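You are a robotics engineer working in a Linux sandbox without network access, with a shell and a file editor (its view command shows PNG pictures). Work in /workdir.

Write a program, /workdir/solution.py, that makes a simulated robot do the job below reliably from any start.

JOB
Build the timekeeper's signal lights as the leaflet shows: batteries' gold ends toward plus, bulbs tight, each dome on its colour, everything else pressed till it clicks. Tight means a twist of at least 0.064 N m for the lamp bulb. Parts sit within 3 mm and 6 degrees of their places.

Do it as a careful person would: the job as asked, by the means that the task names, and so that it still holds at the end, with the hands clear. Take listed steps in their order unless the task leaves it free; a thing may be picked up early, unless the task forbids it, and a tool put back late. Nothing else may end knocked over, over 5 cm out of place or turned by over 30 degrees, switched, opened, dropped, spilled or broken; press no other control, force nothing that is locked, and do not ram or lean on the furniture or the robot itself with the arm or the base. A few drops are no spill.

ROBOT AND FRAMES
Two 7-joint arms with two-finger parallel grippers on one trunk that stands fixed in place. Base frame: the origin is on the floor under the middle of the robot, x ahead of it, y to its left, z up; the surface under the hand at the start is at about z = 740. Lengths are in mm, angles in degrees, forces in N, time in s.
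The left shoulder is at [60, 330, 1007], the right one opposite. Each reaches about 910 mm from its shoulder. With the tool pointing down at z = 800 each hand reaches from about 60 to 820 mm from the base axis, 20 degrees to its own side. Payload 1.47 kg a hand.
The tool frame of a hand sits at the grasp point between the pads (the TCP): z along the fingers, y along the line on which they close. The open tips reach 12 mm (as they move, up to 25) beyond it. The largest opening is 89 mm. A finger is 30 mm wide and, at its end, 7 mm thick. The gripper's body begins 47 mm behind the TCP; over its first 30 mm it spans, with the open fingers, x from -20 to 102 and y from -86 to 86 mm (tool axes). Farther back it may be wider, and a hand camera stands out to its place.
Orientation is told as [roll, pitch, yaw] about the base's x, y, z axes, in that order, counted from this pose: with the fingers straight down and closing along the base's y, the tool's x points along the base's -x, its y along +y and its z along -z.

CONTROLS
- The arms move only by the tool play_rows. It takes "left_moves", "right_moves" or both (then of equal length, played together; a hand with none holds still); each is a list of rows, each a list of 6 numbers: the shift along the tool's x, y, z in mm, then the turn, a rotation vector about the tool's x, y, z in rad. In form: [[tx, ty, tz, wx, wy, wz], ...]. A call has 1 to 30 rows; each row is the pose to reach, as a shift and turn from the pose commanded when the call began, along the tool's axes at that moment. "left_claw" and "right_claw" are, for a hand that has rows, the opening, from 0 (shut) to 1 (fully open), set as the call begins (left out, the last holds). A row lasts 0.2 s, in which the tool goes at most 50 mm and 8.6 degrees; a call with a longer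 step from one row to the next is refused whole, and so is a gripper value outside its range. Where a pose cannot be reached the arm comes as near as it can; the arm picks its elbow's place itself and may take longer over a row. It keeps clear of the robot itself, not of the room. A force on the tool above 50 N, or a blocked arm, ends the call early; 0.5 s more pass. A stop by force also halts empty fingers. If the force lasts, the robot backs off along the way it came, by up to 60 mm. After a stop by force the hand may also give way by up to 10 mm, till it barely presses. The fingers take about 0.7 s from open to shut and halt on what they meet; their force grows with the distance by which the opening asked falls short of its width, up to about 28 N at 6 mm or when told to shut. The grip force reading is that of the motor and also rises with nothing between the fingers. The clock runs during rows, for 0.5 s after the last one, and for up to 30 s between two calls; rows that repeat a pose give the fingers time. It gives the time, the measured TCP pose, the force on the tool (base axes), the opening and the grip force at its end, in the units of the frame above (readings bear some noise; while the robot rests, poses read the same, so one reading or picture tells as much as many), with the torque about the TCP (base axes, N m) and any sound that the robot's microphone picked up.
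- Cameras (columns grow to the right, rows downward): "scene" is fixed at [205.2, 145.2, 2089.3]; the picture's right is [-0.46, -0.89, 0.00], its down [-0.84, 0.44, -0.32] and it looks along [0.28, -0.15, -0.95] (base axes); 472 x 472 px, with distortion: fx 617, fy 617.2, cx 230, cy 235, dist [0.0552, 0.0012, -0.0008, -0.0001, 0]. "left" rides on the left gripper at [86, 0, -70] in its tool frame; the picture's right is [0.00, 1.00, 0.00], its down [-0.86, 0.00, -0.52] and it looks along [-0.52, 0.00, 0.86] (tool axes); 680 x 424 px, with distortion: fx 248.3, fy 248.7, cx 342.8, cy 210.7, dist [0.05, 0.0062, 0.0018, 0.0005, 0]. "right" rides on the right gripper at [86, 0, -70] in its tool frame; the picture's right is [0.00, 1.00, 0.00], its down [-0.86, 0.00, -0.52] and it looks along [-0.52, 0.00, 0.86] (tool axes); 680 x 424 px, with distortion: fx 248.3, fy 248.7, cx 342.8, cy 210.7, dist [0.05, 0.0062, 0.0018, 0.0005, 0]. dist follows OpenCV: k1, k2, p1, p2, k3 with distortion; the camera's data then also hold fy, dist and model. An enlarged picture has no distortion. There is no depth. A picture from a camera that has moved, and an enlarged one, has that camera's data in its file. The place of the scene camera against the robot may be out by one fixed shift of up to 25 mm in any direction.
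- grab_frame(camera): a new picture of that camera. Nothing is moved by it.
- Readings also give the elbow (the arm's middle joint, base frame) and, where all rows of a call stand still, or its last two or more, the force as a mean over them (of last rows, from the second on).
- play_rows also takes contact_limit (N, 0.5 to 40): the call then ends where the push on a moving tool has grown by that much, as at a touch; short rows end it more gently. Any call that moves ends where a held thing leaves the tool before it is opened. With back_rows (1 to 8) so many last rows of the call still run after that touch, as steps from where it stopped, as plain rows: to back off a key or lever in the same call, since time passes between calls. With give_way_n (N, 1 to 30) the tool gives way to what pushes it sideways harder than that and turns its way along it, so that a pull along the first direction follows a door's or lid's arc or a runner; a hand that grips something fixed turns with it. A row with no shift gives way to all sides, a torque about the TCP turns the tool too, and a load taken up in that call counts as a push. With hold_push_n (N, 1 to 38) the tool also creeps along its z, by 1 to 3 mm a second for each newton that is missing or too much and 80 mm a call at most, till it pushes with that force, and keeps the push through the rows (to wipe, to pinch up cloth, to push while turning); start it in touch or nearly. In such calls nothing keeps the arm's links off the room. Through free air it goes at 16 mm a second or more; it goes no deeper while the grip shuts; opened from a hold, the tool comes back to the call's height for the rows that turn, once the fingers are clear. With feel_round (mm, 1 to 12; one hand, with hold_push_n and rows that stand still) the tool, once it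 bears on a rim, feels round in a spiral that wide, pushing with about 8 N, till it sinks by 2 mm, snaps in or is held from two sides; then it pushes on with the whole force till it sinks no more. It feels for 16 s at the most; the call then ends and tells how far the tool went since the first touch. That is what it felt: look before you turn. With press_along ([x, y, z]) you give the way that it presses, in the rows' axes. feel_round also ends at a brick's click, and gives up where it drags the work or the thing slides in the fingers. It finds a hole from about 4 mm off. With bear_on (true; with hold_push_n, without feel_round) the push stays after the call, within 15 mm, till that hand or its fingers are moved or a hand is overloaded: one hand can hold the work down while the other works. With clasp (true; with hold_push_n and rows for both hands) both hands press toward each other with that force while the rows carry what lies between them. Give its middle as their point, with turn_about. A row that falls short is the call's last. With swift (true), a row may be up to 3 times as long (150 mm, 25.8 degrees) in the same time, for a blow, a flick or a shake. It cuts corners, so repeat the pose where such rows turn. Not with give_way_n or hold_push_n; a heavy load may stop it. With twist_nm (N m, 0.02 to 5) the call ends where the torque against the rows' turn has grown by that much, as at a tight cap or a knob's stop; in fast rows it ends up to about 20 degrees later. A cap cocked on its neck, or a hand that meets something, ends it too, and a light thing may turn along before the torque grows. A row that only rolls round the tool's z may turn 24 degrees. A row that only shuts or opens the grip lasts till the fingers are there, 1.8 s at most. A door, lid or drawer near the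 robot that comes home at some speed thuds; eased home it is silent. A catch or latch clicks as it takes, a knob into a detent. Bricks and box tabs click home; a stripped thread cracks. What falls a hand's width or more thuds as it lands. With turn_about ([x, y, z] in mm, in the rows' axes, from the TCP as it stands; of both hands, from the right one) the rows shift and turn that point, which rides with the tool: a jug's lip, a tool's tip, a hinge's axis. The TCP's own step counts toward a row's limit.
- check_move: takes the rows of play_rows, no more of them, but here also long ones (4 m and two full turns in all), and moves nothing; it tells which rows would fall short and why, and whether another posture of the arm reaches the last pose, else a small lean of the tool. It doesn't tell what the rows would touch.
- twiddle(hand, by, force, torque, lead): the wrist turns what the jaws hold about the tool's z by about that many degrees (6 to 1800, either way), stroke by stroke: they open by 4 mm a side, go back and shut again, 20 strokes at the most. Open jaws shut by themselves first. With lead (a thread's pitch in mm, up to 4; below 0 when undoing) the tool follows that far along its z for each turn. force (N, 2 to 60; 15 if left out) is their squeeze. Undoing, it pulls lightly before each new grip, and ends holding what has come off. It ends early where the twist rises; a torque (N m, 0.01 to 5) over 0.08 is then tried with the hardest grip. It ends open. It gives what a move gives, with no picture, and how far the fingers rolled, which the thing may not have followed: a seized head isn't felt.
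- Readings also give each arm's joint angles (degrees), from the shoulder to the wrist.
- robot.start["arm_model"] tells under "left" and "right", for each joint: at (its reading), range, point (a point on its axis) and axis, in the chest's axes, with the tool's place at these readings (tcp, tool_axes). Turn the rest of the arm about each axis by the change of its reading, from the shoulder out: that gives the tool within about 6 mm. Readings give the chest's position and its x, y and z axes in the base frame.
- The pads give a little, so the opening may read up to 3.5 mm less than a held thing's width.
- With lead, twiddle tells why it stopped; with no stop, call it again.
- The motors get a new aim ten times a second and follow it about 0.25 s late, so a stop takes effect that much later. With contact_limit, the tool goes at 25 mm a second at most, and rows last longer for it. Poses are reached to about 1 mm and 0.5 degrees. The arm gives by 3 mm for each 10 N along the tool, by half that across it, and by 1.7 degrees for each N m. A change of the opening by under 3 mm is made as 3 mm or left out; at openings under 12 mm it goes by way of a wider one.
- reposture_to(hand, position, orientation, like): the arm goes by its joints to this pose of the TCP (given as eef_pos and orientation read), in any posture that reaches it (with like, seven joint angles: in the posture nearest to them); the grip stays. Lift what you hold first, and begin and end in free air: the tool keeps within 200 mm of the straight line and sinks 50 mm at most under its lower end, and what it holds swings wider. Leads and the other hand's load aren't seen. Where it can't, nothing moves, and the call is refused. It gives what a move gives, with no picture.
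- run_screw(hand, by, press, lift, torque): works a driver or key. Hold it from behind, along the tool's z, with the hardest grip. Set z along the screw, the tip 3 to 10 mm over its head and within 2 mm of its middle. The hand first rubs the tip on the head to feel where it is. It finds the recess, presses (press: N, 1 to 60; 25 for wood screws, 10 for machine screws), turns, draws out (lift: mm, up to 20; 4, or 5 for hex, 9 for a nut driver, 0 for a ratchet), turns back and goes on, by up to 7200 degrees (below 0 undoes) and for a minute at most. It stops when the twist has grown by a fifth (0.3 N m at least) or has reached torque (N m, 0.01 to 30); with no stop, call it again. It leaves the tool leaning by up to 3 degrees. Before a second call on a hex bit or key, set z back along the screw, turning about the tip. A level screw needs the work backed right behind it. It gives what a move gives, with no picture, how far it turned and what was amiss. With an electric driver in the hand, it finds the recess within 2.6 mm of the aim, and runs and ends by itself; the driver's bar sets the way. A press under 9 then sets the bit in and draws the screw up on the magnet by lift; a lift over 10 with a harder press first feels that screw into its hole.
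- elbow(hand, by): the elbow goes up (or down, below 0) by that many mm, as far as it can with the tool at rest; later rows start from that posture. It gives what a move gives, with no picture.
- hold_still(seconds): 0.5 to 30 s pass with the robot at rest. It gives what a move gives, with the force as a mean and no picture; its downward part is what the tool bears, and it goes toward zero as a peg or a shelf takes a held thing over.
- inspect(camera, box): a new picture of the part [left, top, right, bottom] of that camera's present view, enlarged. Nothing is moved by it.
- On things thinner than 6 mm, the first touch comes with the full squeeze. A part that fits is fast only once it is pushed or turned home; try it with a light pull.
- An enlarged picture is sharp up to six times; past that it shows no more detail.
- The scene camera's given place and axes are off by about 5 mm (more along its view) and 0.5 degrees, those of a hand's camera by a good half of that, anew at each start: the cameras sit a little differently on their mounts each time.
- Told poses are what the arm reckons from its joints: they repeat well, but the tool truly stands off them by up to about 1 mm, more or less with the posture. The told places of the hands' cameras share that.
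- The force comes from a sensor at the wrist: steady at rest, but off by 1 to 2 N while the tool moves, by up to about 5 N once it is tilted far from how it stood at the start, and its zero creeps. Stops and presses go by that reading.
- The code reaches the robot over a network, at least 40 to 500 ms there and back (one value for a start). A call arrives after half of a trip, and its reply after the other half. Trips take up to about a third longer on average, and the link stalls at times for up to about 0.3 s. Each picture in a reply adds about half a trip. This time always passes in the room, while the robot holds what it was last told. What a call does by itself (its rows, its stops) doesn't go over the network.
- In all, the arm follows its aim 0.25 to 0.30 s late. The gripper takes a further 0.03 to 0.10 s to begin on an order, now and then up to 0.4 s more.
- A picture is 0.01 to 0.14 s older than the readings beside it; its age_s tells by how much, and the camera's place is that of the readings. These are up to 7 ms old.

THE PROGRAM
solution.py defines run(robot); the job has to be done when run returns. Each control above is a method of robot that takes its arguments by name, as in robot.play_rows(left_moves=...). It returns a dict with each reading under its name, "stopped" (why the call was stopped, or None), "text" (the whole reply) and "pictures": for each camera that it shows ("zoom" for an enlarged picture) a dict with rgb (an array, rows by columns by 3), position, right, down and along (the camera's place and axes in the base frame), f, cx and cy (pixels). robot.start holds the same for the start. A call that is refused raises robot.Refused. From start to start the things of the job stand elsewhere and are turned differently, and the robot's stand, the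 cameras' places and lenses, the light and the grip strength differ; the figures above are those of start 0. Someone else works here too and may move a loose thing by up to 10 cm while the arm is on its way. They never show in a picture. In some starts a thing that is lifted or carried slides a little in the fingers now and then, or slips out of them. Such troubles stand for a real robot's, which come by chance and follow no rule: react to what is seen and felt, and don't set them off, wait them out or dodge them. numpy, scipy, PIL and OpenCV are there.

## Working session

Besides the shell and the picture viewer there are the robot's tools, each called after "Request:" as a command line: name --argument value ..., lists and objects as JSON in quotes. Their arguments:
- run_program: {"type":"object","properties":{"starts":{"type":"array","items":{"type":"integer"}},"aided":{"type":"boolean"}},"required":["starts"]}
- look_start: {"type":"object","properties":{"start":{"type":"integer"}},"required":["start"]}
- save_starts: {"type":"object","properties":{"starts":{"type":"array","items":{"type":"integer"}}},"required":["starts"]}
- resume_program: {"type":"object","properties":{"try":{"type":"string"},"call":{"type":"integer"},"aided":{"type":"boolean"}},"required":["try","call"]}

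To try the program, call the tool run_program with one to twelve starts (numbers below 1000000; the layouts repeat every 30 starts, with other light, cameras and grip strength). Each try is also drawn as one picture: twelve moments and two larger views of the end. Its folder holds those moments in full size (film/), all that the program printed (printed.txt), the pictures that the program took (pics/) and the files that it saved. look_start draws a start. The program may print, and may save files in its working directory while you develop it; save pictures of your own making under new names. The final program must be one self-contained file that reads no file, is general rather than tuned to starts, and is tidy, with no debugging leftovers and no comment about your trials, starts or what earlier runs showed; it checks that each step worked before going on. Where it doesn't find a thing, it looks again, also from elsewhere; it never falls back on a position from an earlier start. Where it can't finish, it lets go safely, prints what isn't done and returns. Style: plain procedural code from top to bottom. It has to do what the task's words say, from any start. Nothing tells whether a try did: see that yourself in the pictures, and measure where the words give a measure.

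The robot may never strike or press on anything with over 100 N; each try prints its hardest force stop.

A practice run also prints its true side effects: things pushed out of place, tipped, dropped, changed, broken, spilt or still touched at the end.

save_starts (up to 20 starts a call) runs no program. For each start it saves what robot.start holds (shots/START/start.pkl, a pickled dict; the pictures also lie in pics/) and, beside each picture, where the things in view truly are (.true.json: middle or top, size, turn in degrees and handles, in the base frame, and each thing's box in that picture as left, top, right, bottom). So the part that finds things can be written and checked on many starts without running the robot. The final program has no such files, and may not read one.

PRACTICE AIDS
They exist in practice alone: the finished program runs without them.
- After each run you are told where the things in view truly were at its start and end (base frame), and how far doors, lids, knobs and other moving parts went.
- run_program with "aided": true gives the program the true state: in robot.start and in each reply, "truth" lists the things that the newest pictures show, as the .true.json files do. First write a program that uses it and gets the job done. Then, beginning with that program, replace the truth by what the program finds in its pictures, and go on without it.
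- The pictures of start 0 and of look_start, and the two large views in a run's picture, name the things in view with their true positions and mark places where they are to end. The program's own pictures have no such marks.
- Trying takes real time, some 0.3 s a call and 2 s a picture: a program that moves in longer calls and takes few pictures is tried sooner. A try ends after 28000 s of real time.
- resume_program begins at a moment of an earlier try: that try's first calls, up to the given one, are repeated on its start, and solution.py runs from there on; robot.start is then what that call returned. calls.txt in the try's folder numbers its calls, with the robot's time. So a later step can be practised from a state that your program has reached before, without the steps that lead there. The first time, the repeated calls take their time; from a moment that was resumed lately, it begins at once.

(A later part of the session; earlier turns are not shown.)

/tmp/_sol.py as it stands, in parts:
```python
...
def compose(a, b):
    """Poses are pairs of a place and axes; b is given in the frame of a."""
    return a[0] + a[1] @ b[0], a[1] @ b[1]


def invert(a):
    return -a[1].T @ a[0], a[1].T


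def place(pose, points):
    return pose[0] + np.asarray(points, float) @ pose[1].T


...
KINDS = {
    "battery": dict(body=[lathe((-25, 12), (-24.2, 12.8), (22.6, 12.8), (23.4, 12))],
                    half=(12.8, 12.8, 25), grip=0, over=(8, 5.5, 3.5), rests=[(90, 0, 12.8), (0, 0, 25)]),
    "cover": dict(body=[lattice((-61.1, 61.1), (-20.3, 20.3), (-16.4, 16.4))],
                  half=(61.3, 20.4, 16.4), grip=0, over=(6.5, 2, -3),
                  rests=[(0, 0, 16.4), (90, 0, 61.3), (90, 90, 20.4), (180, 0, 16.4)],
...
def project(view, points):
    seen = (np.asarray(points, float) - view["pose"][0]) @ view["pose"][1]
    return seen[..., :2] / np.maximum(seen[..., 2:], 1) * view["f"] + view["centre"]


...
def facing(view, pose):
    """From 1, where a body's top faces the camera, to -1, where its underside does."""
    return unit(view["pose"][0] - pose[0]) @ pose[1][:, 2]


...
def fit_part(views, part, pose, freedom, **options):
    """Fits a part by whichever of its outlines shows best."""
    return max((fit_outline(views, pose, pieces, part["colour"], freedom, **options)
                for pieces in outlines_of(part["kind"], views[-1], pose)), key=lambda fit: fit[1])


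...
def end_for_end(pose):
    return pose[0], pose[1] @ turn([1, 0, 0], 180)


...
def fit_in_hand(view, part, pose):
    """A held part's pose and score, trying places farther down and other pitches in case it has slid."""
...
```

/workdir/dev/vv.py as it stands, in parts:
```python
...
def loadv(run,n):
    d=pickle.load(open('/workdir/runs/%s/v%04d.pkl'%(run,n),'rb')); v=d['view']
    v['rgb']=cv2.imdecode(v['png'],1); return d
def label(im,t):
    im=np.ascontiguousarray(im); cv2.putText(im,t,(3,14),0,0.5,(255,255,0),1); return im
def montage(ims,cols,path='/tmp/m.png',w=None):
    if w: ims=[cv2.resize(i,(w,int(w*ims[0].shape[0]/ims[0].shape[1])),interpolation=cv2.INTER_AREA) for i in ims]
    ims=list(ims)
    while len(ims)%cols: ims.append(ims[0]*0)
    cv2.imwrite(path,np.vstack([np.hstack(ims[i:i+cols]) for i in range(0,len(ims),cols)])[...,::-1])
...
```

```bash
cd /workdir; cat src/90_job.py
```

```text
# ---------------------------------------------------------------- keeping track of things

SORTS = list(dict.fromkeys(step[:2] for step in STEPS))
HOVER = {"battery": 32, "cover": 42, "cap": 26, "reflector": 32, "bulb": 32, "dome": 70}


def set_case(pose):
    world["case"] = np.r_[pose[0][:2], 0], turn(UP, heading_of(pose[1][:, 0]))
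    for part in world["parts"]:
        if part["seat"]:
            part["pose"] = seat_pose(part["kind"], part["seat"])


def loose_parts(kind, colour):
    return [part for part in world["parts"] if (part["kind"], part["colour"]) == (kind, colour) and not part["seat"]]


def chart_table(views):
    """Notes the loose parts and the obstacles that these pictures show."""
    world["parts"] = [part for part in world["parts"] if part["seat"]]
    for level in (TABLE, DECK):
        missing = [step[:2] for step in STEPS]
        for part in world["parts"]:
            missing.remove((part["kind"], part["colour"]))
        sorts = list(dict.fromkeys(missing))
        for part in agreed([part for view in views for part in sight(view, sorts, level)]):
            apart = all(np.linalg.norm(other["pose"][0] - part["pose"][0]) > 15 for other in world["parts"])
            if (part["kind"], part["colour"]) in missing and apart:
                missing.remove((part["kind"], part["colour"]))
                world["parts"].append(dict(part, seat=None))
    find_obstacles(views)


def survey(shift=0.0):
    """Pictures of the whole table from above."""
    views, axes = [], tilted(0, 16)
    for hand, side in (("right", -1), ("left", 1)):
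        for x in (420, 590, 760):
            travel(hand, (np.array([x - shift / 2, (230 - shift) * side, 1160]) - axes @ CAMERA_AT, axes))
            views.append(enlarged(hand, [124, 0, 560, 272]))
    return views


def ring_views(hand):
    """Pictures of the rings with the hand turned three ways."""
    rings = place(world["case"], [[x, y, DECK] for x, y in SOCKETS.values()])
    outward, views = unit((rings[1] - arm[hand]["points"][0]) * [1, 1, 0]), []
    for side, distance, slants in ((-80, 190, (-12, 0)), (0, 260, (0, 12, 24)), (80, 190, (-12, 0))):
        headings = heading_of(outward) + side + np.array([-20, 0, 20])
        for nearer in (0, 60, 120):
            try:
                go_to_view(rings[1] - outward * nearer, [hand], distance, headings, slants)
            except Setback:
                continue
            views.append(picture_of(hand, rings, 40))
            break
    return views


def get_bearings():
    """Finds the case, calibrates the cameras on it and charts the table."""
    for hand in HANDS[::-1]:
        park(hand)
    views = []
    for shift in (0, 110, -90):
        views += survey(shift)
        world["case"] = find_case(views)
        if world["case"]:
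            break
    else:
        raise Setback("the case is nowhere to be seen")
    chart_table(views)
    calibrate(ring_views("left") + ring_views("right"))
    chart_table([corrected(view, mount[view["hand"]]) for view in views])


def chart_again(shift):
    views = survey(shift)
    update_case(views)
    chart_table(views)
    world["stale"] = False


def update_case(views):
    """Fits the case to its rings; searches the pictures for it if they are not where they were. Tells how it went."""
    for view in views:
        in_sight = [(part["pose"], part) for part in world["parts"] if part["seat"]]
        in_sight += [(compose(view["tool"], pose), part) for part, pose in held.values()]
        for pose, part in in_sight:
            cover = cv2.dilate(silhouette(view, pose, KINDS[part["kind"]]["body"]), np.ones((5, 5)))
            view["unhidden"] = unhidden(view) * (1 - cover)
    pose, on_edge, seen = fit_outline(views, world["case"], RINGS, "ring", (5, 5, 0.5, 0.001, 0.001, 0.7), (5, 3, 2, 1.2))
    if on_edge < 0.6 or seen * len(views) < 0.12:
        rough = find_case(views)
        pose, on_edge, seen = fit_case(views, rough, (7, 4, 2.5, 1.5, 1.2)) if rough else (None, 0, 0)
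        if on_edge < 0.6 or seen * len(views) < 0.4:
            return False
    set_case(pose)
    return True


def look_at_case(hand):
    rings = place(world["case"], [[x, y, DECK] for x, y in SOCKETS.values()])
    return update_case([picture_of(hand, rings, 40)])


def freedom_of(part):
    """A part beside a holder or on the case may be propped up."""
    middle = part["pose"][0][None]
    near = distance_to(middle, world["blocks"], 0) < max(KINDS[part["kind"]]["half"])
    return PROPPED if (near and part["kind"] == "battery") or is_over_case(middle[0], 5) else ON_TABLE


def locate(part):
    """Takes a close look at a loose part from above. Gives the picture."""
    for _ in range(3):
        hand = go_to_view(part["pose"][0], part=part)
        view = picture_of(hand, part["pose"][0], 55 + max(KINDS[part["kind"]]["half"]))
        level = DECK if is_over_case(part["pose"][0]) else TABLE
        others = [other for other in world["parts"] if other is not part]
        found = [seen for seen in sight(view, [(part["kind"], part["colour"])], level)
                 if all(np.linalg.norm(other["pose"][0] - seen["pose"][0]) > 15 for other in others)]
        if not found:
            break
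        before = part["pose"]
        moved, pose = min(((np.linalg.norm(seen["pose"][0] - before[0]), seen["pose"]) for seen in found),
                          key=lambda pair: pair[0])
        alike = pose[1][:, 2] @ before[1][:, 2]
        if "hollow" in KINDS[part["kind"]] and alike < -0.7 and not is_reversed(view, part["kind"], end_for_end(pose)):
            pose = end_for_end(pose)
        part["pose"] = pose
        if moved < 30 and abs(alike) > 0.7:
            part["pose"] = fit_part([view], part, pose, freedom_of(part), reaches=(3, 2, 1.2))[0]
            return view
    world["stale"] = True
    raise Setback("the %s is not where it was" % part["kind"])


# ---------------------------------------------------------------- taking and placing

def is_gripping(hand, part):
    return -5 < reading[hand + "_opening"] - width_of(part) < 4


def check_grip(hand):
    if not is_gripping(hand, held[hand][0]):
        raise Setback("the %s has slipped out" % held[hand][0]["kind"])


def part_picture(hand, part, pose, margin=14):
    corners = lattice((-1, 1), (-1, 1), (-1, 1)) * KINDS[part["kind"]]["half"]
    return picture_of(hand, place(pose, corners), margin)


def take(part, plan, top_view):
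    """Takes a part up with the planned grip, after a last look at it between the open fingers."""
    hand, (p, R) = plan["hand"], plan["take"]
    grip = compose(invert(part["pose"]), (p, R))
    set_opening(hand, grip_openings(part)[1] + 6)
    travel(hand, (p + way_off(R) * 50, R))
    views = [top_view, part_picture(hand, part, part["pose"])]
    freedom = np.minimum(freedom_of(part), (3, 3, 4, 6, 6, 3))
    pose, _, _ = fit_part(views, part, part["pose"], freedom, reaches=(6, 4, 2.5))
    pose, on_edge, _ = fit_part(views[1:], part, pose, (2, 2, 0.3, 0.3, 0.3, 2), reaches=(4, 2.5, 1.5, 1.2))
    if on_edge < 0.4:
        raise Setback("the %s is not between the fingers" % part["kind"])
    part["pose"] = pose
    if is_reversed(views[1], part["kind"], pose):
        part["pose"] = end_for_end(pose)
        raise Setback("the %s lies the other way round" % part["kind"])
    p, R = compose(pose, grip)
    move(hand, (p + way_off(R) * 40, R), opening=grip_openings(part)[1], rest=2)
    stopped = move(hand, (p, R), step=4, contact_limit=6)
    if stopped and not is_at(hand, (p, R), 2.5):
        world["stale"] = True
        raise Setback("the fingers met something beside the %s" % part["kind"])
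    play(hand, [aim[hand]] * 4, 0)
    if not is_gripping(hand, part):
        raise Setback("the fingers did not close on the %s" % part["kind"])
    pose_in_hand = compose(invert(tool_pose(hand)), pose)
    pose_in_hand[0][1] = 0
    held[hand] = part, pose_in_hand
    move(hand, raised(aim[hand], 50), step=12)
    check_grip(hand)


def fit_in_hand(view, part, pose):
    """A held part's pose and score, trying places farther down and other pitches in case it has slid."""
    view["unhidden"] = cv2.erode(np.ones(view["rgb"].shape[:2], np.float32), np.ones((7, 7)), borderValue=0)
    view["any edge"] = 0.12
    axes, pose = view["tool"][1], compose(view["tool"], pose)
    down = unit(-axes[2] * [1, 0, 1] + [0, 0, 0.3])
    best = -1, None
    for drop, pitch in ((0, 0), (4, 0), (8, 0), (13, 0), (-4, 0), (0, -10), (0, 10), (0, -22), (0, 22), (6, -12), (6, 12)):
        doubt = (0.04 + 0.004 * abs(drop)) * (drop != 0) + (0.12 + 0.002 * abs(pitch)) * (pitch != 0)
        freedom = (2, 1, 2, 0.7, 4, 0.7) if pitch else (1.2, 1, 1.2, 0.7, 1, 0.7)
        start = nudged(pose, np.r_[down * drop, 0, pitch, 0], axes)
        found, on_edge, _ = fit_part([view], part, start, freedom, reaches=(3.5, 2.5, 1.5, 1.2), axes=axes)
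        best = max(best, (on_edge - doubt, found), key=lambda fit: fit[0])
    return best[1], best[0]


def look_in_hand(hand):
    """Measures how the held part sits between the fingers."""
    check_grip(hand)
    part, pose = held[hand]
    view = part_picture(hand, part, compose(tool_pose(hand), pose))
    found, score = fit_in_hand(view, part, pose)
    if score < 0.3:
        raise Setback("the %s does not show clearly in the hand" % part["kind"])
    if is_reversed(view, part["kind"], found):
        found = end_for_end(found)
    held[hand] = part, compose(invert(view["tool"]), found)


def tool_for(hand, goal, axes):
    """The tool pose, nearest to these axes, that puts the held part at its goal."""
    part, pose = held[hand]
    carried = axes @ pose[1]
    if part["kind"] == "cover":
        wanted = goal[1] @ turn(UP, 0 if carried[:, 0] @ goal[1][:, 0] > 0 else 180)
    else:
        wanted = Rotation.align_vectors([goal[1][:, 2]], [carried[:, 2]])[0].as_matrix() @ carried
    return compose((goal[0], wanted), invert(pose))


def let_go(hand):
    """Opens the fingers and draws them off upward."""
    part, pose = held.pop(hand)
    part["pose"] = compose(tool_pose(hand), pose)
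    play(hand, [raised(aim[hand], 0.3)] * 4, grip_openings(part)[1])
    p, R = aim[hand]
    move(hand, (p + way_off(R) * 45, R), step=10)


def lay_down(hand, goal, axes):
    part = held[hand][0]
    travel(hand, raised(tool_for(hand, goal, axes), 40))
    look_in_hand(hand)
    move(hand, raised(tool_for(hand, goal, axes), 10), step=10)
    move(hand, raised(tool_for(hand, goal, axes), -4), step=1.2, contact_limit=4)
    let_go(hand)
    part["pose"] = goal


def height_over(hand, goal):
    return (compose(tool_pose(hand), held[hand][1])[0] - goal[0])[2]


def downward(hand):
    return (aim[hand][1].T @ -UP).tolist()


def ease_off(hand):
    """Lets the tool give way till it hardly presses."""
    play(hand, [aim[hand]] * 8, hold_push_n=1.5, give_way_n=2, press_along=downward(hand))


def make_sure_of_case(hand):
    """Finds the case from where the hand is or, if its rings are hidden there, from a better place."""
    if look_at_case(hand):
        return
    back = aim[hand]
    if not look_at_case(go_to_view(place(world["case"], [*SOCKETS["amber"], DECK]), [hand], 240)):
        world["stale"] = True
        raise Setback("the case's rings are not where they were")
    travel(hand, back)


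def line_up(hand, spot, axes):
    """Brings the held part over its seat, by pictures of both. Gives the tool's pose with the part seated."""
    kind = held[hand][0]["kind"]
    for find_case_with in (make_sure_of_case, look_at_case):
        find_case_with(hand)
        look_in_hand(hand)
        p, R = tool_for(hand, seat_pose(kind, spot), axes)
        if (room_for_hand(p[None] + UP, R[None], grip_openings(held[hand][0])[:1], obstacles())[0] < -2.5
                or rotation_between(R, axes) > 45):
            raise Setback("the %s sits too badly in the fingers" % kind)
        if np.linalg.norm((p - aim[hand][0])[:2]) > 15 or rotation_between(R, aim[hand][1]) > 10:
            travel(hand, raised((p, R), HOVER[kind] + 45))
        move(hand, raised((p, R), HOVER[kind]), step=10, rest=2)
    return p, R


def set_in_seat(hand, spot, axes):
    """Lowers the held part into its seat and lets go once it bears there."""
    part = held[hand][0]
    kind = part["kind"]
    rests_at = {"battery": 9.5, "bulb": 9}.get(kind, 3.5)
    travel(hand, raised(tool_for(hand, seat_pose(kind, spot), axes), HOVER[kind] + 45))
    for _ in range(2):
        seated = line_up(hand, spot, axes)
        goal = seat_pose(kind, spot)
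        bears = move(hand, raised(seated, -6), step=(HOVER[kind] + 6) / 24, contact_limit=5)
        check_grip(hand)
        if height_over(hand, goal) > rests_at:
            play(hand, [aim[hand]] * 5, hold_push_n=12, feel_round=4, press_along=downward(hand))
        if np.linalg.norm(reading[hand + "_ft_force"]) > 4.5:
            ease_off(hand)
        check_grip(hand)
        if bears and height_over(hand, goal) <= rests_at:
            let_go(hand)
            part.update(seat=spot, pose=goal)
            return
        move(hand, raised(aim[hand], HOVER[kind] + 20 - height_over(hand, goal)), step=10)
    raise Setback("the %s does not go into its seat" % kind)


def drag_clear(part):
    """Drags a part that cannot be gripped toward more room, with the shut finger tips on its top."""
    body = place(part["pose"], np.vstack(KINDS[part["kind"]]["body"]))
    top = body[body[:, 2] > body[:, 2].max() - 0.6].mean(0)
    ways = turn(UP, np.arange(0, 360, 15))[:, :, 0]
    merit = sum(np.minimum(distance_to(body + ways[:, None] * far, obstacles(part), 0).min(1), 25) for far in (10, 20, 30))
    merit -= 0.25 * np.ptp(body @ ways.T, axis=0) + 0.6 * np.min(strains(top + ways * 30), 0)
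    way = ways[merit.argmax()]
    hand, pose = plan_from_above(top, tip_length(0), [0], part, 45, heading_of(way) + np.array([0, 180, 30, -30, 150, 210]))
    set_opening(hand, 0)
    travel(hand, raised(pose, 40))
    move(hand, raised(pose, 15), step=10)
    move(hand, raised(pose, -6), step=2, contact_limit=3)
    p, R = aim[hand]
    stroke = np.linspace(0, 25 + 0.8 * (top[2] - TABLE), 20)
    play(hand, [(p + way * far, R) for far in stroke], hold_push_n=4, press_along=downward(hand))
    move(hand, raised(aim[hand], 45), step=5)
    set_opening(hand, 60)
    part["pose"] = part["pose"][0] + way * 28, part["pose"][1]


def bring(kind, colour, spot):
    """Takes a loose part of that kind to its seat, by way of the table if it needs another grip."""
    parts = loose_parts(kind, colour)
    if not parts:
        world["stale"] = True
        raise Setback("no loose %s is to be seen" % kind)
    part = parts[0]
    if len(parts) > 1:
        part = min(parts, key=lambda part: plan_transfer(part, seat_pose(kind, spot))["cost"])
    for relays in range(4):
        top_view = locate(part)
        plan = plan_transfer(part, seat_pose(kind, spot), relays)
        if not np.isfinite(plan["cost"]):
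            drag_clear(part)
            continue
        take(part, plan, top_view)
        if plan["to_seat"]:
            set_in_seat(plan["hand"], spot, plan["give"][1])
            return part
        lay_down(plan["hand"], plan["goal"], plan["give"][1])
    raise Setback("no grip takes the %s to its seat" % kind)


# ---------------------------------------------------------------- fastening

def shows_in_seat(hand, part):
    look_at_case(hand)
    seat = part["pose"]
    view = part_picture(hand, part, seat)
    if part["kind"] == "dome":
        ring = silhouette(view, seat, [lathe((-33.5, 34))])
        view["unhidden"] = unhidden(view) * (1 - ring)
    pose, on_edge, _ = fit_part([view], part, raised(seat, 2), (3, 3, 2, 2, 2, 2))
    off = pose[0] - seat[0]
    return (on_edge > 0.35 and np.linalg.norm(off[:2]) < 4.5 and off[2] < 11
            and angle_between(pose[1][:, 2], seat[1][:, 2]) < 14)


def check_in_seat(hand, part):
    """Looks whether a part stands in its seat, and once more from elsewhere before it counts as loose again."""
    if shows_in_seat(hand, part):
        return
    if not shows_in_seat(go_to_view(part["pose"][0], part=part), part):
        part["seat"], world["stale"] = None, True
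    raise Setback("the %s did not show in its seat" % part["kind"])


def press_home(part):
    """Presses on a part's top with the shut finger tips, till it clicks."""
    height = KINDS[part["kind"]]["half"][1 if part["kind"] == "battery" else 2]
    hand, pose = plan_from_above(raised(part["pose"], height)[0], tip_length(0), [0], part, 16)
    set_opening(hand, 70)
    travel(hand, raised(pose, 50))
    check_in_seat(hand, part)
    pose = raised(part["pose"], height)[0] - pose[1][:, 2] * tip_length(0), pose[1]
    move(hand, raised(pose, 16), opening=0, step=8, rest=3)
    move(hand, raised(pose, -3), step=1.6, contact_limit=5)
    for force in (20, 38, 38):
        if not world["clicks"]:
            play(hand, [aim[hand]] * 9, hold_push_n=force, give_way_n=2, press_along=downward(hand))
    ease_off(hand)
    move(hand, raised(aim[hand], 40), step=10)
    aim[hand] = tool_pose(hand)
    if not world["clicks"]:
        raise Setback("the %s did not click" % part["kind"])


def holds_twist(hand):
    """Grips the bulb and turns it on slowly. Tells whether the twist rose well past what counts as tight."""
    p, R = aim[hand]
    play(hand, [(p, R)] * 4, 0)
    stopped = play(hand, [(p, R @ turn(UP, angle)) for angle in np.arange(0.5, 12.1, 0.5)], twist_nm=0.09)
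    gripped = 24 < reading[hand + "_opening"] < 31
    play(hand, [aim[hand]] * 4, 42)
    return bool(stopped) and gripped


def screw_tight(part):
    """Grips the standing bulb from above and turns it till the twist is well past what counts as tight."""
    height = KINDS["bulb"]["grip"] + 13
    hand, pose = plan_from_above(raised(part["pose"], height)[0], 0, (28, 42), part, 4)
    set_opening(hand, 60)
    travel(hand, raised(pose, 50))
    check_in_seat(hand, part)
    pose = raised(part["pose"], height)[0], pose[1]
    move(hand, raised(pose, 30), opening=40, step=10, rest=2)
    if move(hand, pose, step=4, contact_limit=6):
        raise Setback("the fingers met something beside the bulb")
    tight = False
    for _ in range(3):
        if not tight:
            reply = call("twiddle", hand=hand, by=900, force=15, torque=0.08, lead=2.5)
            aim[hand] = tool_pose(hand)
            tight = "torque asked" in str(reply["stopped"]) and holds_twist(hand)
    move(hand, raised(aim[hand], 45), step=10)
    if not tight:
        raise Setback("the bulb did not come tight")


def recover():
    """After a setback: puts down what is still held and lifts the hand clear."""
    hand = link["working"]
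    if hand is None:
        return
    aim[hand] = tool_pose(hand)
    if hand in held and not is_gripping(hand, held[hand][0]):
        del held[hand]
        world["stale"] = True
    if hand not in held and reading[hand + "_finger_force"] > 5 and reading[hand + "_opening"] > 5:
        set_opening(hand, min(reading[hand + "_opening"] + 12, FULL_OPENING))
    move(hand, raised(aim[hand], max(10, 900 - aim[hand][0][2])), step=12)
    if hand in held:
        put_aside(hand)


def put_aside(hand):
    """Lays the held part on a free place of the table, as near to a way that it rests as the grip allows."""
    part, pose = held[hand]
    goals = [resting(spot, heading, rest) for spot in free_spots(part) for rest in ways_to_lay(part)
             for heading in range(0, 360, 45)]
    tools = [compose((goal[0], goal[1] @ turn(UP, roll)), invert(pose)) for goal in goals for roll in rolls_of(part)]
    p, R = (np.array(x) for x in zip(*tools))
    drop = np.maximum(1 - room_for_hand(p, R, grip_openings(part), []), 0)
    p += UP * drop[:, None]
    lean = angle_between(R[:, :, 2], -UP)
    spare = np.where(lean < 80, room_for_hand(p, R, grip_openings(part), obstacles()), -1)
    costs = pose_costs(hand, p, R, spare) + 0.4 * lean + 40 * np.abs(R[:, 2, 1]) + 4 * drop
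    best = costs.argmin()
    if not np.isfinite(costs[best]):
        raise Setback("there is no place to lay the %s down" % part["kind"])
    travel(hand, raised((p[best], R[best]), 40))
    move(hand, raised(aim[hand], -55), step=2.3, contact_limit=4)
    let_go(hand)
    part["pose"] = goals[best // len(rolls_of(part))]


def carry_out(kind, colour, spot):
    """One step of the leaflet, tried again after setbacks."""
    world["mishaps"] = []
    for attempt in range(10):
        try:
            if attempt:
                recover()
            if world["stale"]:
                chart_again((0, 110, -90)[attempt // 2 % 3])
            part = next((part for part in world["parts"] if part["seat"] == spot), None)
            if part is None:
                world["clicks"] = 0
                part = bring(kind, colour, spot)
            if kind == "bulb":
                screw_tight(part)
            elif kind == "reflector":
                check_in_seat(link["working"], part)
            else:
                press_home(part)
            return
        except (Setback, link["robot"].Refused) as trouble:
            print("Setback:", trouble)
            world["mishaps"].append(link["goal"])
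    raise Setback("the %s could not be fitted" % kind)


def run(robot):
    begin(robot)
    left_to_do = list(STEPS)
    try:
        get_bearings()
        while left_to_do:
            carry_out(*left_to_do[0])
            del left_to_do[0]
    except (Setback, robot.Refused) as trouble:
        print("Stopped:", trouble)
        print("Not done:", ", ".join(step[0] for step in left_to_do))
    try:
        recover()
        park(link["working"])
    except (Setback, robot.Refused) as trouble:
        print("The hand could not be parked:", trouble)
```

```bash
cd /workdir; cat dev/hook.py dev/off0.py dev/b_rev.py dev/x_rests.py dev/vv.py; ls dev
```

```text
# ======================= dev hook (not part of the final program)
import pickle, time, os, sys, copy, traceback
np.set_printoptions(precision=1, suppress=True, linewidth=200)
DEV = dict(n=0, truth=[], t0=time.time(), shots=[], step=0, clock=0)
_log = open('log.txt', 'w')
def LOG(*a):
    print(*a, file=_log, flush=True)
NAMES = {'battery': 'battery', 'cover': 'cover', 'cap': 'cap', 'reflector': 'reflector', 'bulb': 'bulb', 'dome': 'dome'}
def _true(part, pose):
    c = [t for t in DEV['truth'] if t['name'].split()[-1] == part['kind']]
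    if not c: return None
    return min(c, key=lambda t: np.linalg.norm(pose[0] - t['centre']))
def _cmp(part, pose):
    t = _true(part, pose)
    return '' if t is None else 'est-true %s tilt %s' % (pose[0] - t['centre'], t.get('tilt'))
_call = call
def call(control, **a):
    who = [f.name for f in traceback.extract_stack()[:-1] if f.name[0] != '_' and f.name not in ('call', 'play', 'move', 'wrapped', 'run', 'carry_out', 'glide', 'reposture')][-2:]
    try:
        r = _call(control, **a)
    except link['robot'].Refused as e:
        LOG('  #%d+ %s REFUSED %s' % (DEV['n'], control, str(e)[:150]), a if control == 'reposture_to' else ''); raise
    DEV['n'] += 1
    if r.get('truth') is not None and r.get('pictures'): DEV['truth'] = r['truth']
    DEV['clock'] = r.get('clock', DEV['clock'])
    if control != 'inspect':
        h = a.get('hand') or ('left' if 'left_moves' in a else 'right')
        extra = [l[:110] for l in r['text'].split('\n') if l.startswith(('heard', 'stopped', 'the ', 'fingers', 'strokes')) or 'reach' in l]
        opts = {k: v for k, v in a.items() if k in ('hold_push_n', 'contact_limit', 'feel_round')}
        if 'twist_nm' in a or 'holds_twist' in who: opts['T'] = reading[h + '_ft_torque']
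        LOG('  #%d %.0fs %s %s %s %s F%s op %.1f %s %s J%s' % (DEV['n'], DEV['clock'], '/'.join(who), control[:4], h[0], np.array(reading[h + '_eef_pos']), np.array(reading[h + '_ft_force']), reading[h + '_opening'], opts or '', extra or '', ','.join('%d' % x for x in reading[h + '_joint angles'])))
        if 'thud' in r['text'] or 'crack' in r['text'] or 'passed its limit' in r['text']: print('  [%d] %s %s' % (DEV['n'], who[-1], extra))
    return r
def _bare(v):
    return dict({k: v[k] for k in ('hand', 'told', 'tool', 'opening', 'f', 'centre', 'pose')}, png=cv2.imencode('.png', v['rgb'])[1])
_enl = enlarged
def enlarged(hand, box):
    v = _enl(hand, box)
    who = [f.name for f in traceback.extract_stack()[:-1] if f.name not in ('wrapped', 'picture_of', 'part_picture')]
    pickle.dump(dict(view=_bare(v), who=who[-1], by=who[-2], n=DEV['n'], truth=DEV['truth'], held=held, parts=world['parts'], case=world['case'], part=DEV.get('part'), step=DEV['step']), open('v%04d.pkl' % DEV['n'], 'wb'))
    return v
def _wrap(name, before=None, after=None):
    f = globals()[name]
    def wrapped(*a, **k):
        b = before(*a, **k) if before else None
        r = f(*a, **k)
        if after: after(r, b, *a, **k)
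        return r
    globals()[name] = wrapped
def _fit_after(r, b, views, part, pose, freedom, **k):
    LOG('    fit %s %s d%s rot %.1f edge %.2f seen %.2f %s' % (traceback.extract_stack()[-3].name, part['kind'], (r[0][0] - pose[0]) @ k.get('axes', np.eye(3)), angle_between(r[0][1][:, 2], pose[1][:, 2]), r[1], r[2], _cmp(part, r[0])))
_wrap('fit_part', None, _fit_after)
def _case_after(r, b, views):
    t = [t for t in DEV['truth'] if t['name'] == 'signal case']
    LOG('    case ok=%s d%s dyaw %.2f' % (r, (world['case'][0] - b[0])[:2], heading_of(b[1].T @ world['case'][1][:, 0])), (world['case'][0] - t[0]['centre'])[:2] if t else '')
_wrap('update_case', lambda views: world['case'], _case_after)
def _plan_after(r, b, part, seat, relays=None):
    if relays is not None: LOG('  PLAN', part['kind'], part['pose'][0], 'cost %.0f' % r['cost'], r['hand'], 'to_seat', r['to_seat'], 'lean %.0f/%.0f' % (angle_between(r['take'][1][:, 2], -UP), angle_between(r['give'][1][:, 2], -UP)), r['goal'][0])
_wrap('plan_transfer', None, _plan_after)
_wrap('height_over', None, lambda r, b, hand, goal: LOG('    height over %.1f' % r))
_wrap('locate', lambda part: DEV.update(part=part))
_wrap('check_in_seat', lambda hand, part: DEV.update(part=part))
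_wrap('chart_table', None, lambda r, b, views: LOG('  CHART', [(p['kind'][:3], p['pose'][0][:2].round().tolist(), round(p['score'], 2)) for p in world['parts'] if not p['seat']]))
_wrap('calibrate', None, lambda r, b, views: LOG('  CAL', len(views), mount))
def _step_before(kind, colour, spot):
    DEV['step'] = STEPS.index((kind, colour, spot))
    LOG('STEP', DEV['step'], kind, colour, 'call', DEV['n'], 'real %.0f' % (time.time() - DEV['t0']))
    pickle.dump(dict(world=world, held=held, aim=aim, arm=arm, mount=mount, reading=reading, working=link['working'], n=DEV['n'], lens={h: {k: link['lens'][h][k] for k in ('f', 'cx', 'cy', 'rgb')} for h in HANDS}), open('state%d.pkl' % DEV['step'], 'wb'))
_wrap('carry_out', _step_before)
_print = print
def print(*a, **k):
    if 'file' not in k:
        _print('[%d/%d]' % (DEV['step'], DEV['n']), *a); _print('!!!', *a, file=_log, flush=True)
    else: _print(*a, **k)
_run = run
def run(robot):
    if 'RESUME' in globals():
        st = pickle.load(open('/workdir/runs/%s/state%d.pkl' % RESUME[:2], 'rb'))
        for k in ('world', 'held', 'aim', 'arm', 'mount', 'reading'): globals()[k].update(st[k])
        link.update(robot=robot, lens=st['lens'], working=st['working'], goal=None); DEV['n'] = st['n']
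        for step in STEPS[RESUME[1]:RESUME[2]]: carry_out(*step)
    else: _run(robot)
    print('end clock %.0f real %.0f' % (DEV['clock'], time.time() - DEV['t0']))
import glob,pickle,time,sys
sys.path.insert(0,'/workdir/dev')
for _f in sorted(glob.glob('/workdir/src/[1-9]*.py')): pass
_src=''.join(open(f).read() for f in sorted(glob.glob('/workdir/src/[1-9]*.py')))
open('/tmp/_sol.py','w').write(_src)
exec(compile(_src,'/tmp/_sol.py','exec'))
from ds import *
np.set_printoptions(precision=2,suppress=True,linewidth=190)
NAMES={'thick battery':'battery','battery cover':'cover','button cap':'cap','lamp reflector':'reflector','lamp bulb':'bulb','green dome':'dome','amber dome':'dome','red dome':'dome'}
def true_pose(t):
    k=NAMES[t['name']]; c=np.array(t['centre'],float); y=t['yaw']
    if k=='battery': R=turn(UP,y)@turn([0,1,0],90-t['tilt'])
    elif k in('bulb','dome') and t['tilt']>0: R=turn(UP,y)@turn([0,1,0],-t['tilt'])
    else: R=turn(UP,y)
    return c,R
def true_case(T):
    c=[t for t in T if t['name']=='signal case'][0]
    return (np.array(c['centre'][:2]+[0.]),turn(UP,c['yaw']))
def calibrated(s):
    d=load(s); case,m=pickle.load(open('/workdir/dev/cal.pkl','rb'))[s]
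    for x in d['data']: x['view']=corrected(x['view'],m[x['view']['hand']])
    world['case']=case; mount.update(m)
    return d
COL={'thick battery':'red and gold','battery cover':'white','button cap':'white','lamp reflector':'grey','lamp bulb':'grey','green dome':'green','amber dome':'amber','red dome':'red'}
def draw(v,pose,pieces,colour,reach=1.5,up=1,crop=None,base=None):
    im=cv2.resize(v['rgb'] if base is None else base,None,fx=up,fy=up,interpolation=cv2.INTER_LINEAR).copy()
    pts,n,e,w,sc=find_edges(v,pose,pieces,colour,reach)
    U=lambda p:tuple(int(x) for x in np.round((p+.5)*up-.5))
    for p,q,k in zip(project(v,place(pose,pts)),e,w):
        cv2.circle(im,U(q),1,(255,255,0) if k>.5 else(255,0,255),-1); cv2.circle(im,U(p),0,(0,0,255),-1)
    if crop:
        c=np.array(U(project(v,pose[0]))); h=crop*up//2; im=np.pad(im,((h,h),(h,h),(0,0)))
        c=np.clip(c,0,[im.shape[1]-2*h,im.shape[0]-2*h]); im=im[c[1]:c[1]+2*h,c[0]:c[0]+2*h]
    return im
__name__='x'
exec(open('/workdir/dev/vv.py').read())
rows=[]
for pat in sys.argv[1:]:
  for f in sorted(glob.glob('/workdir/runs/%s/v*.pkl'%pat)):
    d=pickle.load(open(f,'rb')); r=f.split('/')[-2]
    if not d['part'] or d['who'] not in('take','look_in_hand','shoot','locate') or d['part']['kind'] in('bulb','dome'): continue
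    v=loadv(r,d['n'])['view']; part=d['part']; kind=part['kind']
    p=compose(v['tool'],d['held'][v['hand']][1]) if d['held'] else part['pose']
    c=[t for t in d['truth'] if t['name'].split()[-1]==kind]
    if c:
        t=min(c,key=lambda t:np.linalg.norm(p[0]-t['centre']))
        if np.linalg.norm(p[0]-t['centre'])>15: continue
        if kind!='battery' and t['tilt']>150 and p[1][2,2]>0: p=end_for_end(p)
        if d['who']=='shoot': p=(np.array(t['centre'],float),p[1])
    if d['held']: p,sc=fit_in_hand(v,part,compose(invert(v['tool']),p))
    else: p,sc,_=fit_part([v],part,p,(3,3,.3,.3,.3,5))
    tw=facing(v,p); hs=hollow_shows(v,kind,p if tw<0 else end_for_end(p)) if kind!='battery' else 0
    rows.append((r[2:].replace('_start','/'),d['n'],d['who'][:6],kind,tw,sc,hs,is_reversed(v,kind,p),is_reversed(v,kind,end_for_end(p))))
for kind in('battery','cap','reflector','cover'):
    R=[r for r in rows if r[3]==kind]
    print(kind,len(R),'false alarms',sum(r[7] for r in R),'caught',sum(r[8] for r in R))
    if kind!='battery':
        for sg in(1,-1):
            a=[r[6] for r in R if r[4]*sg>.35 and (kind!='reflector' or abs(r[4])<.975)]
            if a: print('   facing',sg,len(a),np.nanpercentile(a,[0,10,50,90,100]))
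for r in rows:
    if r[7] or r[5]<0.6 or (not r[8] and .35<abs(r[4])<.975): print('%s:%d %s %s tw %.2f fit %.2f hollow %.2f %s %s'%r)

RESTS = {'reflector': [(90, 20.5), (180, 8), (90, 20.5), (0, 8)], 'cap': [(90, 15.9), (180, 9.7), (90, 15.9), (0, 9.7)], 'cover': [(90, 61.3), (180, 16.4), (90, 61.3), (0, 16.4)]}
def shoot(part):
    views = []
    h = heading_of(part['pose'][1][:, 2]) if abs(part['pose'][1][2, 2]) < 0.9 else 0
    for dist, headings, slants in ((380, range(0, 360, 30), (0, 12)), (200, (h - 20, h, h + 20), (24, 36)), (200, (h + 160, h + 180, h + 200), (24, 36)), (200, range(0, 360, 30), (0,))):
        try: hand = go_to_view(part['pose'][0], [link['working']], dist, headings, slants, part)
        except Setback as e: print(e); continue
        views.append(picture_of(hand, part['pose'][0], 55 + max(KINDS[part['kind']]['half'])) if dist < 300 else enlarged(hand, [124, 0, 560, 272]))
    t = _true(part, part['pose'])
    print(part['kind'], 'believed', part['pose'][0], 'tilt %.0f' % angle_between(part['pose'][1][:, 2], UP), 'true', t['centre'], t['tilt'], t['yaw'], 'h %.0f' % h)
    part['pose'] = np.r_[t['centre'][:2], part['pose'][0][2]], part['pose'][1]
    return views[-1]
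def run(robot):
    global fit_part
    begin(robot)
    get_bearings()
    real_fit = fit_part
    for kind, colour in (('reflector', 'metal'), ('cap', 'white'), ('cover', 'white')):
        try:
            fit_part = real_fit
            part = min(loose_parts(kind, colour), key=lambda p: np.linalg.norm(p['pose'][0] - [520, 0, 0]))
            top = locate(part)
            fit_part = lambda views, part, pose, freedom, **k: (pose, 1, 1)
            for rest in RESTS[kind]:
                takes, best = grip_options(part, part['pose'], 0.3), dict(cost=np.inf)
                for spot in free_spots(part):
                    for heading in range(0, 360, 45):
                        goal = resting(spot, heading, rest)
                        plan = best_transfer(takes, grip_options(part, goal, 0.3))
                        if plan['cost'] < best['cost']: best = dict(plan, goal=goal)
                print(kind, rest, 'cost', best['cost'], *([] if 'goal' not in best else [angle_between(best[k][1][:, 2], -UP) for k in ('take', 'give')]))
                if 'goal' not in best: break
                take(part, best, top)
                lay_down(best['hand'], best['goal'], best['give'][1])
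                top = shoot(part)
        except Setback as e:
            print('SETBACK', e); recover()
exec(open('/workdir/dev/off0.py').read())
def loadv(run,n):
    d=pickle.load(open('/workdir/runs/%s/v%04d.pkl'%(run,n),'rb')); v=d['view']
    v['rgb']=cv2.imdecode(v['png'],1); return d
def label(im,t):
    im=np.ascontiguousarray(im); cv2.putText(im,t,(3,14),0,0.5,(255,255,0),1); return im
def montage(ims,cols,path='/tmp/m.png',w=None):
    if w: ims=[cv2.resize(i,(w,int(w*ims[0].shape[0]/ims[0].shape[1])),interpolation=cv2.INTER_AREA) for i in ims]
    ims=list(ims)
    while len(ims)%cols: ims.append(ims[0]*0)
    cv2.imwrite(path,np.vstack([np.hstack(ims[i:i+cols]) for i in range(0,len(ims),cols)])[...,::-1])
if __name__=='__main__':
    ims=[]
    for a in sys.argv[3:]:
        r,n=a.split(':'); 
        if '_' not in r: r=sys.argv[1]+'_start'+r
        d=loadv(r,int(n)); ims.append(label(cv2.resize(d['view']['rgb'],(453,283),interpolation=cv2.INTER_AREA),a+' '+d['who']+'/'+d['by']))
    montage(ims,int(sys.argv[2]))
b_hand.py
b_rev.py
b_take.py
base.py
build.sh
cal.pkl
col.py
collect.py
drawlay.py
ds.py
ed.py
geo1.py
geo2.py
geo3.py
hook.py
kin0.py
lay.py
m_hand.py
mont.py
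off.py
off0.py
src_ctx3
t1.py
t_cal.py
t_find.py
t_hand.py
t_ik.py
t_plan.py
t_prof.py
t_rings.py
t_route.py
vv.py
x_bulb.py
x_rests.py
```

```bash
cd /workdir; time python3 dev/b_rev.py '018_*' '019_*' 2>&1 | tail -70
```

```text
8/0:124 look_i cover tw 0.53 fit 0.89 hollow 0.56 False False
8/0:127 look_i cover tw 0.53 fit 0.91 hollow 0.56 False False
8/1:110 look_i cover tw 0.88 fit 0.82 hollow 0.55 False False
8/1:113 look_i cover tw 0.89 fit 0.85 hollow 0.52 False False
8/2:111 look_i cover tw 0.72 fit 0.86 hollow 0.57 False False
8/2:114 look_i cover tw 0.71 fit 0.88 hollow 0.42 False False
8/4:105 take cover tw 0.85 fit 0.88 hollow 0.47 False False
8/4:113 look_i cover tw 0.74 fit 0.76 hollow 0.56 False False
8/4:116 look_i cover tw 0.74 fit 0.77 hollow 0.55 False False
8/4:224 look_i reflector tw 0.74 fit 0.72 hollow 0.44 False False
8/5:278 look_i reflector tw 0.74 fit 0.70 hollow 0.46 False False
8/6:101 take cover tw 0.84 fit 0.96 hollow 0.44 False False
8/6:108 look_i cover tw 0.72 fit 0.86 hollow 0.60 False False
8/6:111 look_i cover tw 0.72 fit 0.87 hollow 0.52 False False
8/6:167 look_i cap tw -0.72 fit 0.89 hollow 0.53 False False
8/6:171 look_i cap tw -0.59 fit 0.72 hollow 0.58 False False
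8/6:177 look_i cap tw -0.57 fit 0.92 hollow 0.53 False False
8/6:180 look_i cap tw -0.48 fit 0.75 hollow 0.59 False False
8/6:194 locate cap tw 1.00 fit 0.58 hollow 1.00 True False
8/6:205 look_i cap tw -0.71 fit 0.94 hollow 0.54 False False
8/6:209 look_i cap tw -0.58 fit 0.71 hollow 0.57 False False
8/6:215 look_i cap tw -0.59 fit 0.75 hollow 0.56 False False
8/6:218 look_i cap tw -0.58 fit 0.70 hollow 0.56 False False
8/6:232 locate cap tw 1.00 fit 0.59 hollow 1.00 True False
8/6:244 look_i cap tw -0.71 fit 0.94 hollow 0.55 False False
8/6:247 look_i cap tw -0.59 fit 0.83 hollow 0.57 False False
8/6:253 look_i cap tw -0.59 fit 0.86 hollow 0.57 False False
8/6:256 look_i cap tw -0.59 fit 0.79 hollow 0.56 False False
8/6:281 look_i cap tw -0.71 fit 0.90 hollow 0.54 False False
8/6:285 look_i cap tw -0.59 fit 0.81 hollow 0.55 False False
8/6:291 look_i cap tw -0.59 fit 0.80 hollow 0.53 False False
8/6:294 look_i cap tw -0.59 fit 0.76 hollow 0.57 False False
8/6:319 look_i cap tw -0.71 fit 0.89 hollow 0.55 False False
8/6:322 look_i cap tw -0.71 fit 0.92 hollow 0.52 False False
8/6:328 look_i cap tw -0.71 fit 0.92 hollow 0.50 False False
8/6:331 look_i cap tw -0.71 fit 0.92 hollow 0.54 False False
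8/6:345 locate cap tw -1.00 fit 0.12 hollow 0.33 True False
8/6:356 look_i cap tw -0.72 fit 0.85 hollow 0.58 False False
8/6:359 look_i cap tw -0.71 fit 0.89 hollow 0.54 False False
8/6:365 look_i cap tw -0.71 fit 0.89 hollow 0.56 False False
8/6:368 look_i cap tw -0.71 fit 0.90 hollow 0.56 False False
8/6:382 locate cap tw 1.00 fit 0.61 hollow 1.00 True False
8/6:386 take cap tw 0.84 fit 0.68 hollow 0.58 False False
8/6:393 look_i cap tw -0.72 fit 0.79 hollow 0.53 False False
8/6:396 look_i cap tw -0.60 fit 0.77 hollow 0.54 False False
8/6:402 look_i cap tw -0.58 fit 0.83 hollow 0.57 False False
8/6:405 look_i cap tw -0.48 fit 0.73 hollow 0.61 False False
8/6:432 look_i cap tw -0.74 fit 0.89 hollow 0.50 False False
8/6:435 look_i cap tw -0.73 fit 0.87 hollow 0.54 False False
8/6:441 look_i cap tw -0.73 fit 0.86 hollow 0.52 False False
8/6:444 look_i cap tw -0.73 fit 0.86 hollow 0.52 False False
8/7:110 look_i cover tw 0.69 fit 0.85 hollow 0.57 False False
8/7:113 look_i cover tw 0.69 fit 0.82 hollow 0.53 False False
8/8:112 look_i cover tw 0.71 fit 0.81 hollow 0.54 False False
8/8:115 look_i cover tw 0.71 fit 0.87 hollow 0.47 False False
9/0:56 shoot reflector tw -0.41 fit 0.40 hollow 0.55 False False
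9/0:61 shoot reflector tw 0.40 fit 0.45 hollow 0.50 False False
9/0:70 take reflector tw -0.82 fit 0.57 hollow 0.93 False True
9/13:55 shoot reflector tw 0.40 fit 0.48 hollow 0.44 False False
9/13:64 take reflector tw -0.83 fit 0.55 hollow 0.82 False True
9/13:86 shoot reflector tw -1.00 fit 0.53 hollow 0.73 False False
9/13:93 take reflector tw -0.57 fit 0.50 hollow 0.90 False True
9/13:109 shoot reflector tw -0.20 fit 0.52 hollow 0.83 False False
9/13:111 shoot reflector tw -0.40 fit 0.44 hollow 0.89 False True
9/13:120 take reflector tw 0.83 fit 0.51 hollow 0.14 False True
9/13:172 shoot cap tw -0.38 fit 0.67 hollow 0.56 False False
9/7:57 shoot reflector tw 0.36 fit 0.55 hollow 0.51 False False
9/7:63 take reflector tw -0.84 fit 0.51 hollow 0.66 False False
9/7:82 shoot reflector tw -0.92 fit 0.55 hollow 0.76 False True
9/7:90 shoot reflector tw -1.00 fit 0.45 hollow 0.55 False False
real	0m18.650s
user	0m17.410s
sys	0m0.854s
```

```bash
cd /workdir; cat > /tmp/a.py <<'E'
__name__='x'
exec(open('/workdir/dev/vv.py').read())
ims=[]
for r,n in [('018_start6',167),('018_start6',180),('018_start6',194),('018_start6',345),('018_start6',386),('019_start13',172),('018_start0',124),('018_start6',101)]:
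    d=loadv(r,n); v=d['view']; part=d['part']; kind=part['kind']
    p=compose(v['tool'],d['held'][v['hand']][1]) if d['held'] else part['pose']
    c=[t for t in d['truth'] if t['name'].split()[-1]==kind]
    if c:
        t=c[0]
        if t['tilt']>150 and p[1][2,2]>0: p=end_for_end(p)
    if d['held']: p,sc=fit_in_hand(v,part,compose(invert(v['tool']),p))
    else: p,sc,_=fit_part([v],part,p,(3,3,.3,.3,.3,5))
    tw=facing(v,p); q=p if tw<0 else end_for_end(p)
    im=v['rgb'].copy()
    for x in project(v,place(q,KINDS[kind]['hollow'])): cv2.circle(im,tuple(int(a) for a in x),0,(255,0,0),-1)
    c=project(v,p[0]).astype(int); h=150 if kind=='cap' else 300
    im=np.pad(im,((h,h),(h,h),(0,0)))[c[1]:c[1]+2*h,c[0]:c[0]+2*h]
    ims.append(label(cv2.resize(im,(360,360)),'%s %d'%(r,n)))
montage(ims,4)
E
python3 /tmp/a.py
```

```text
(no output)
```

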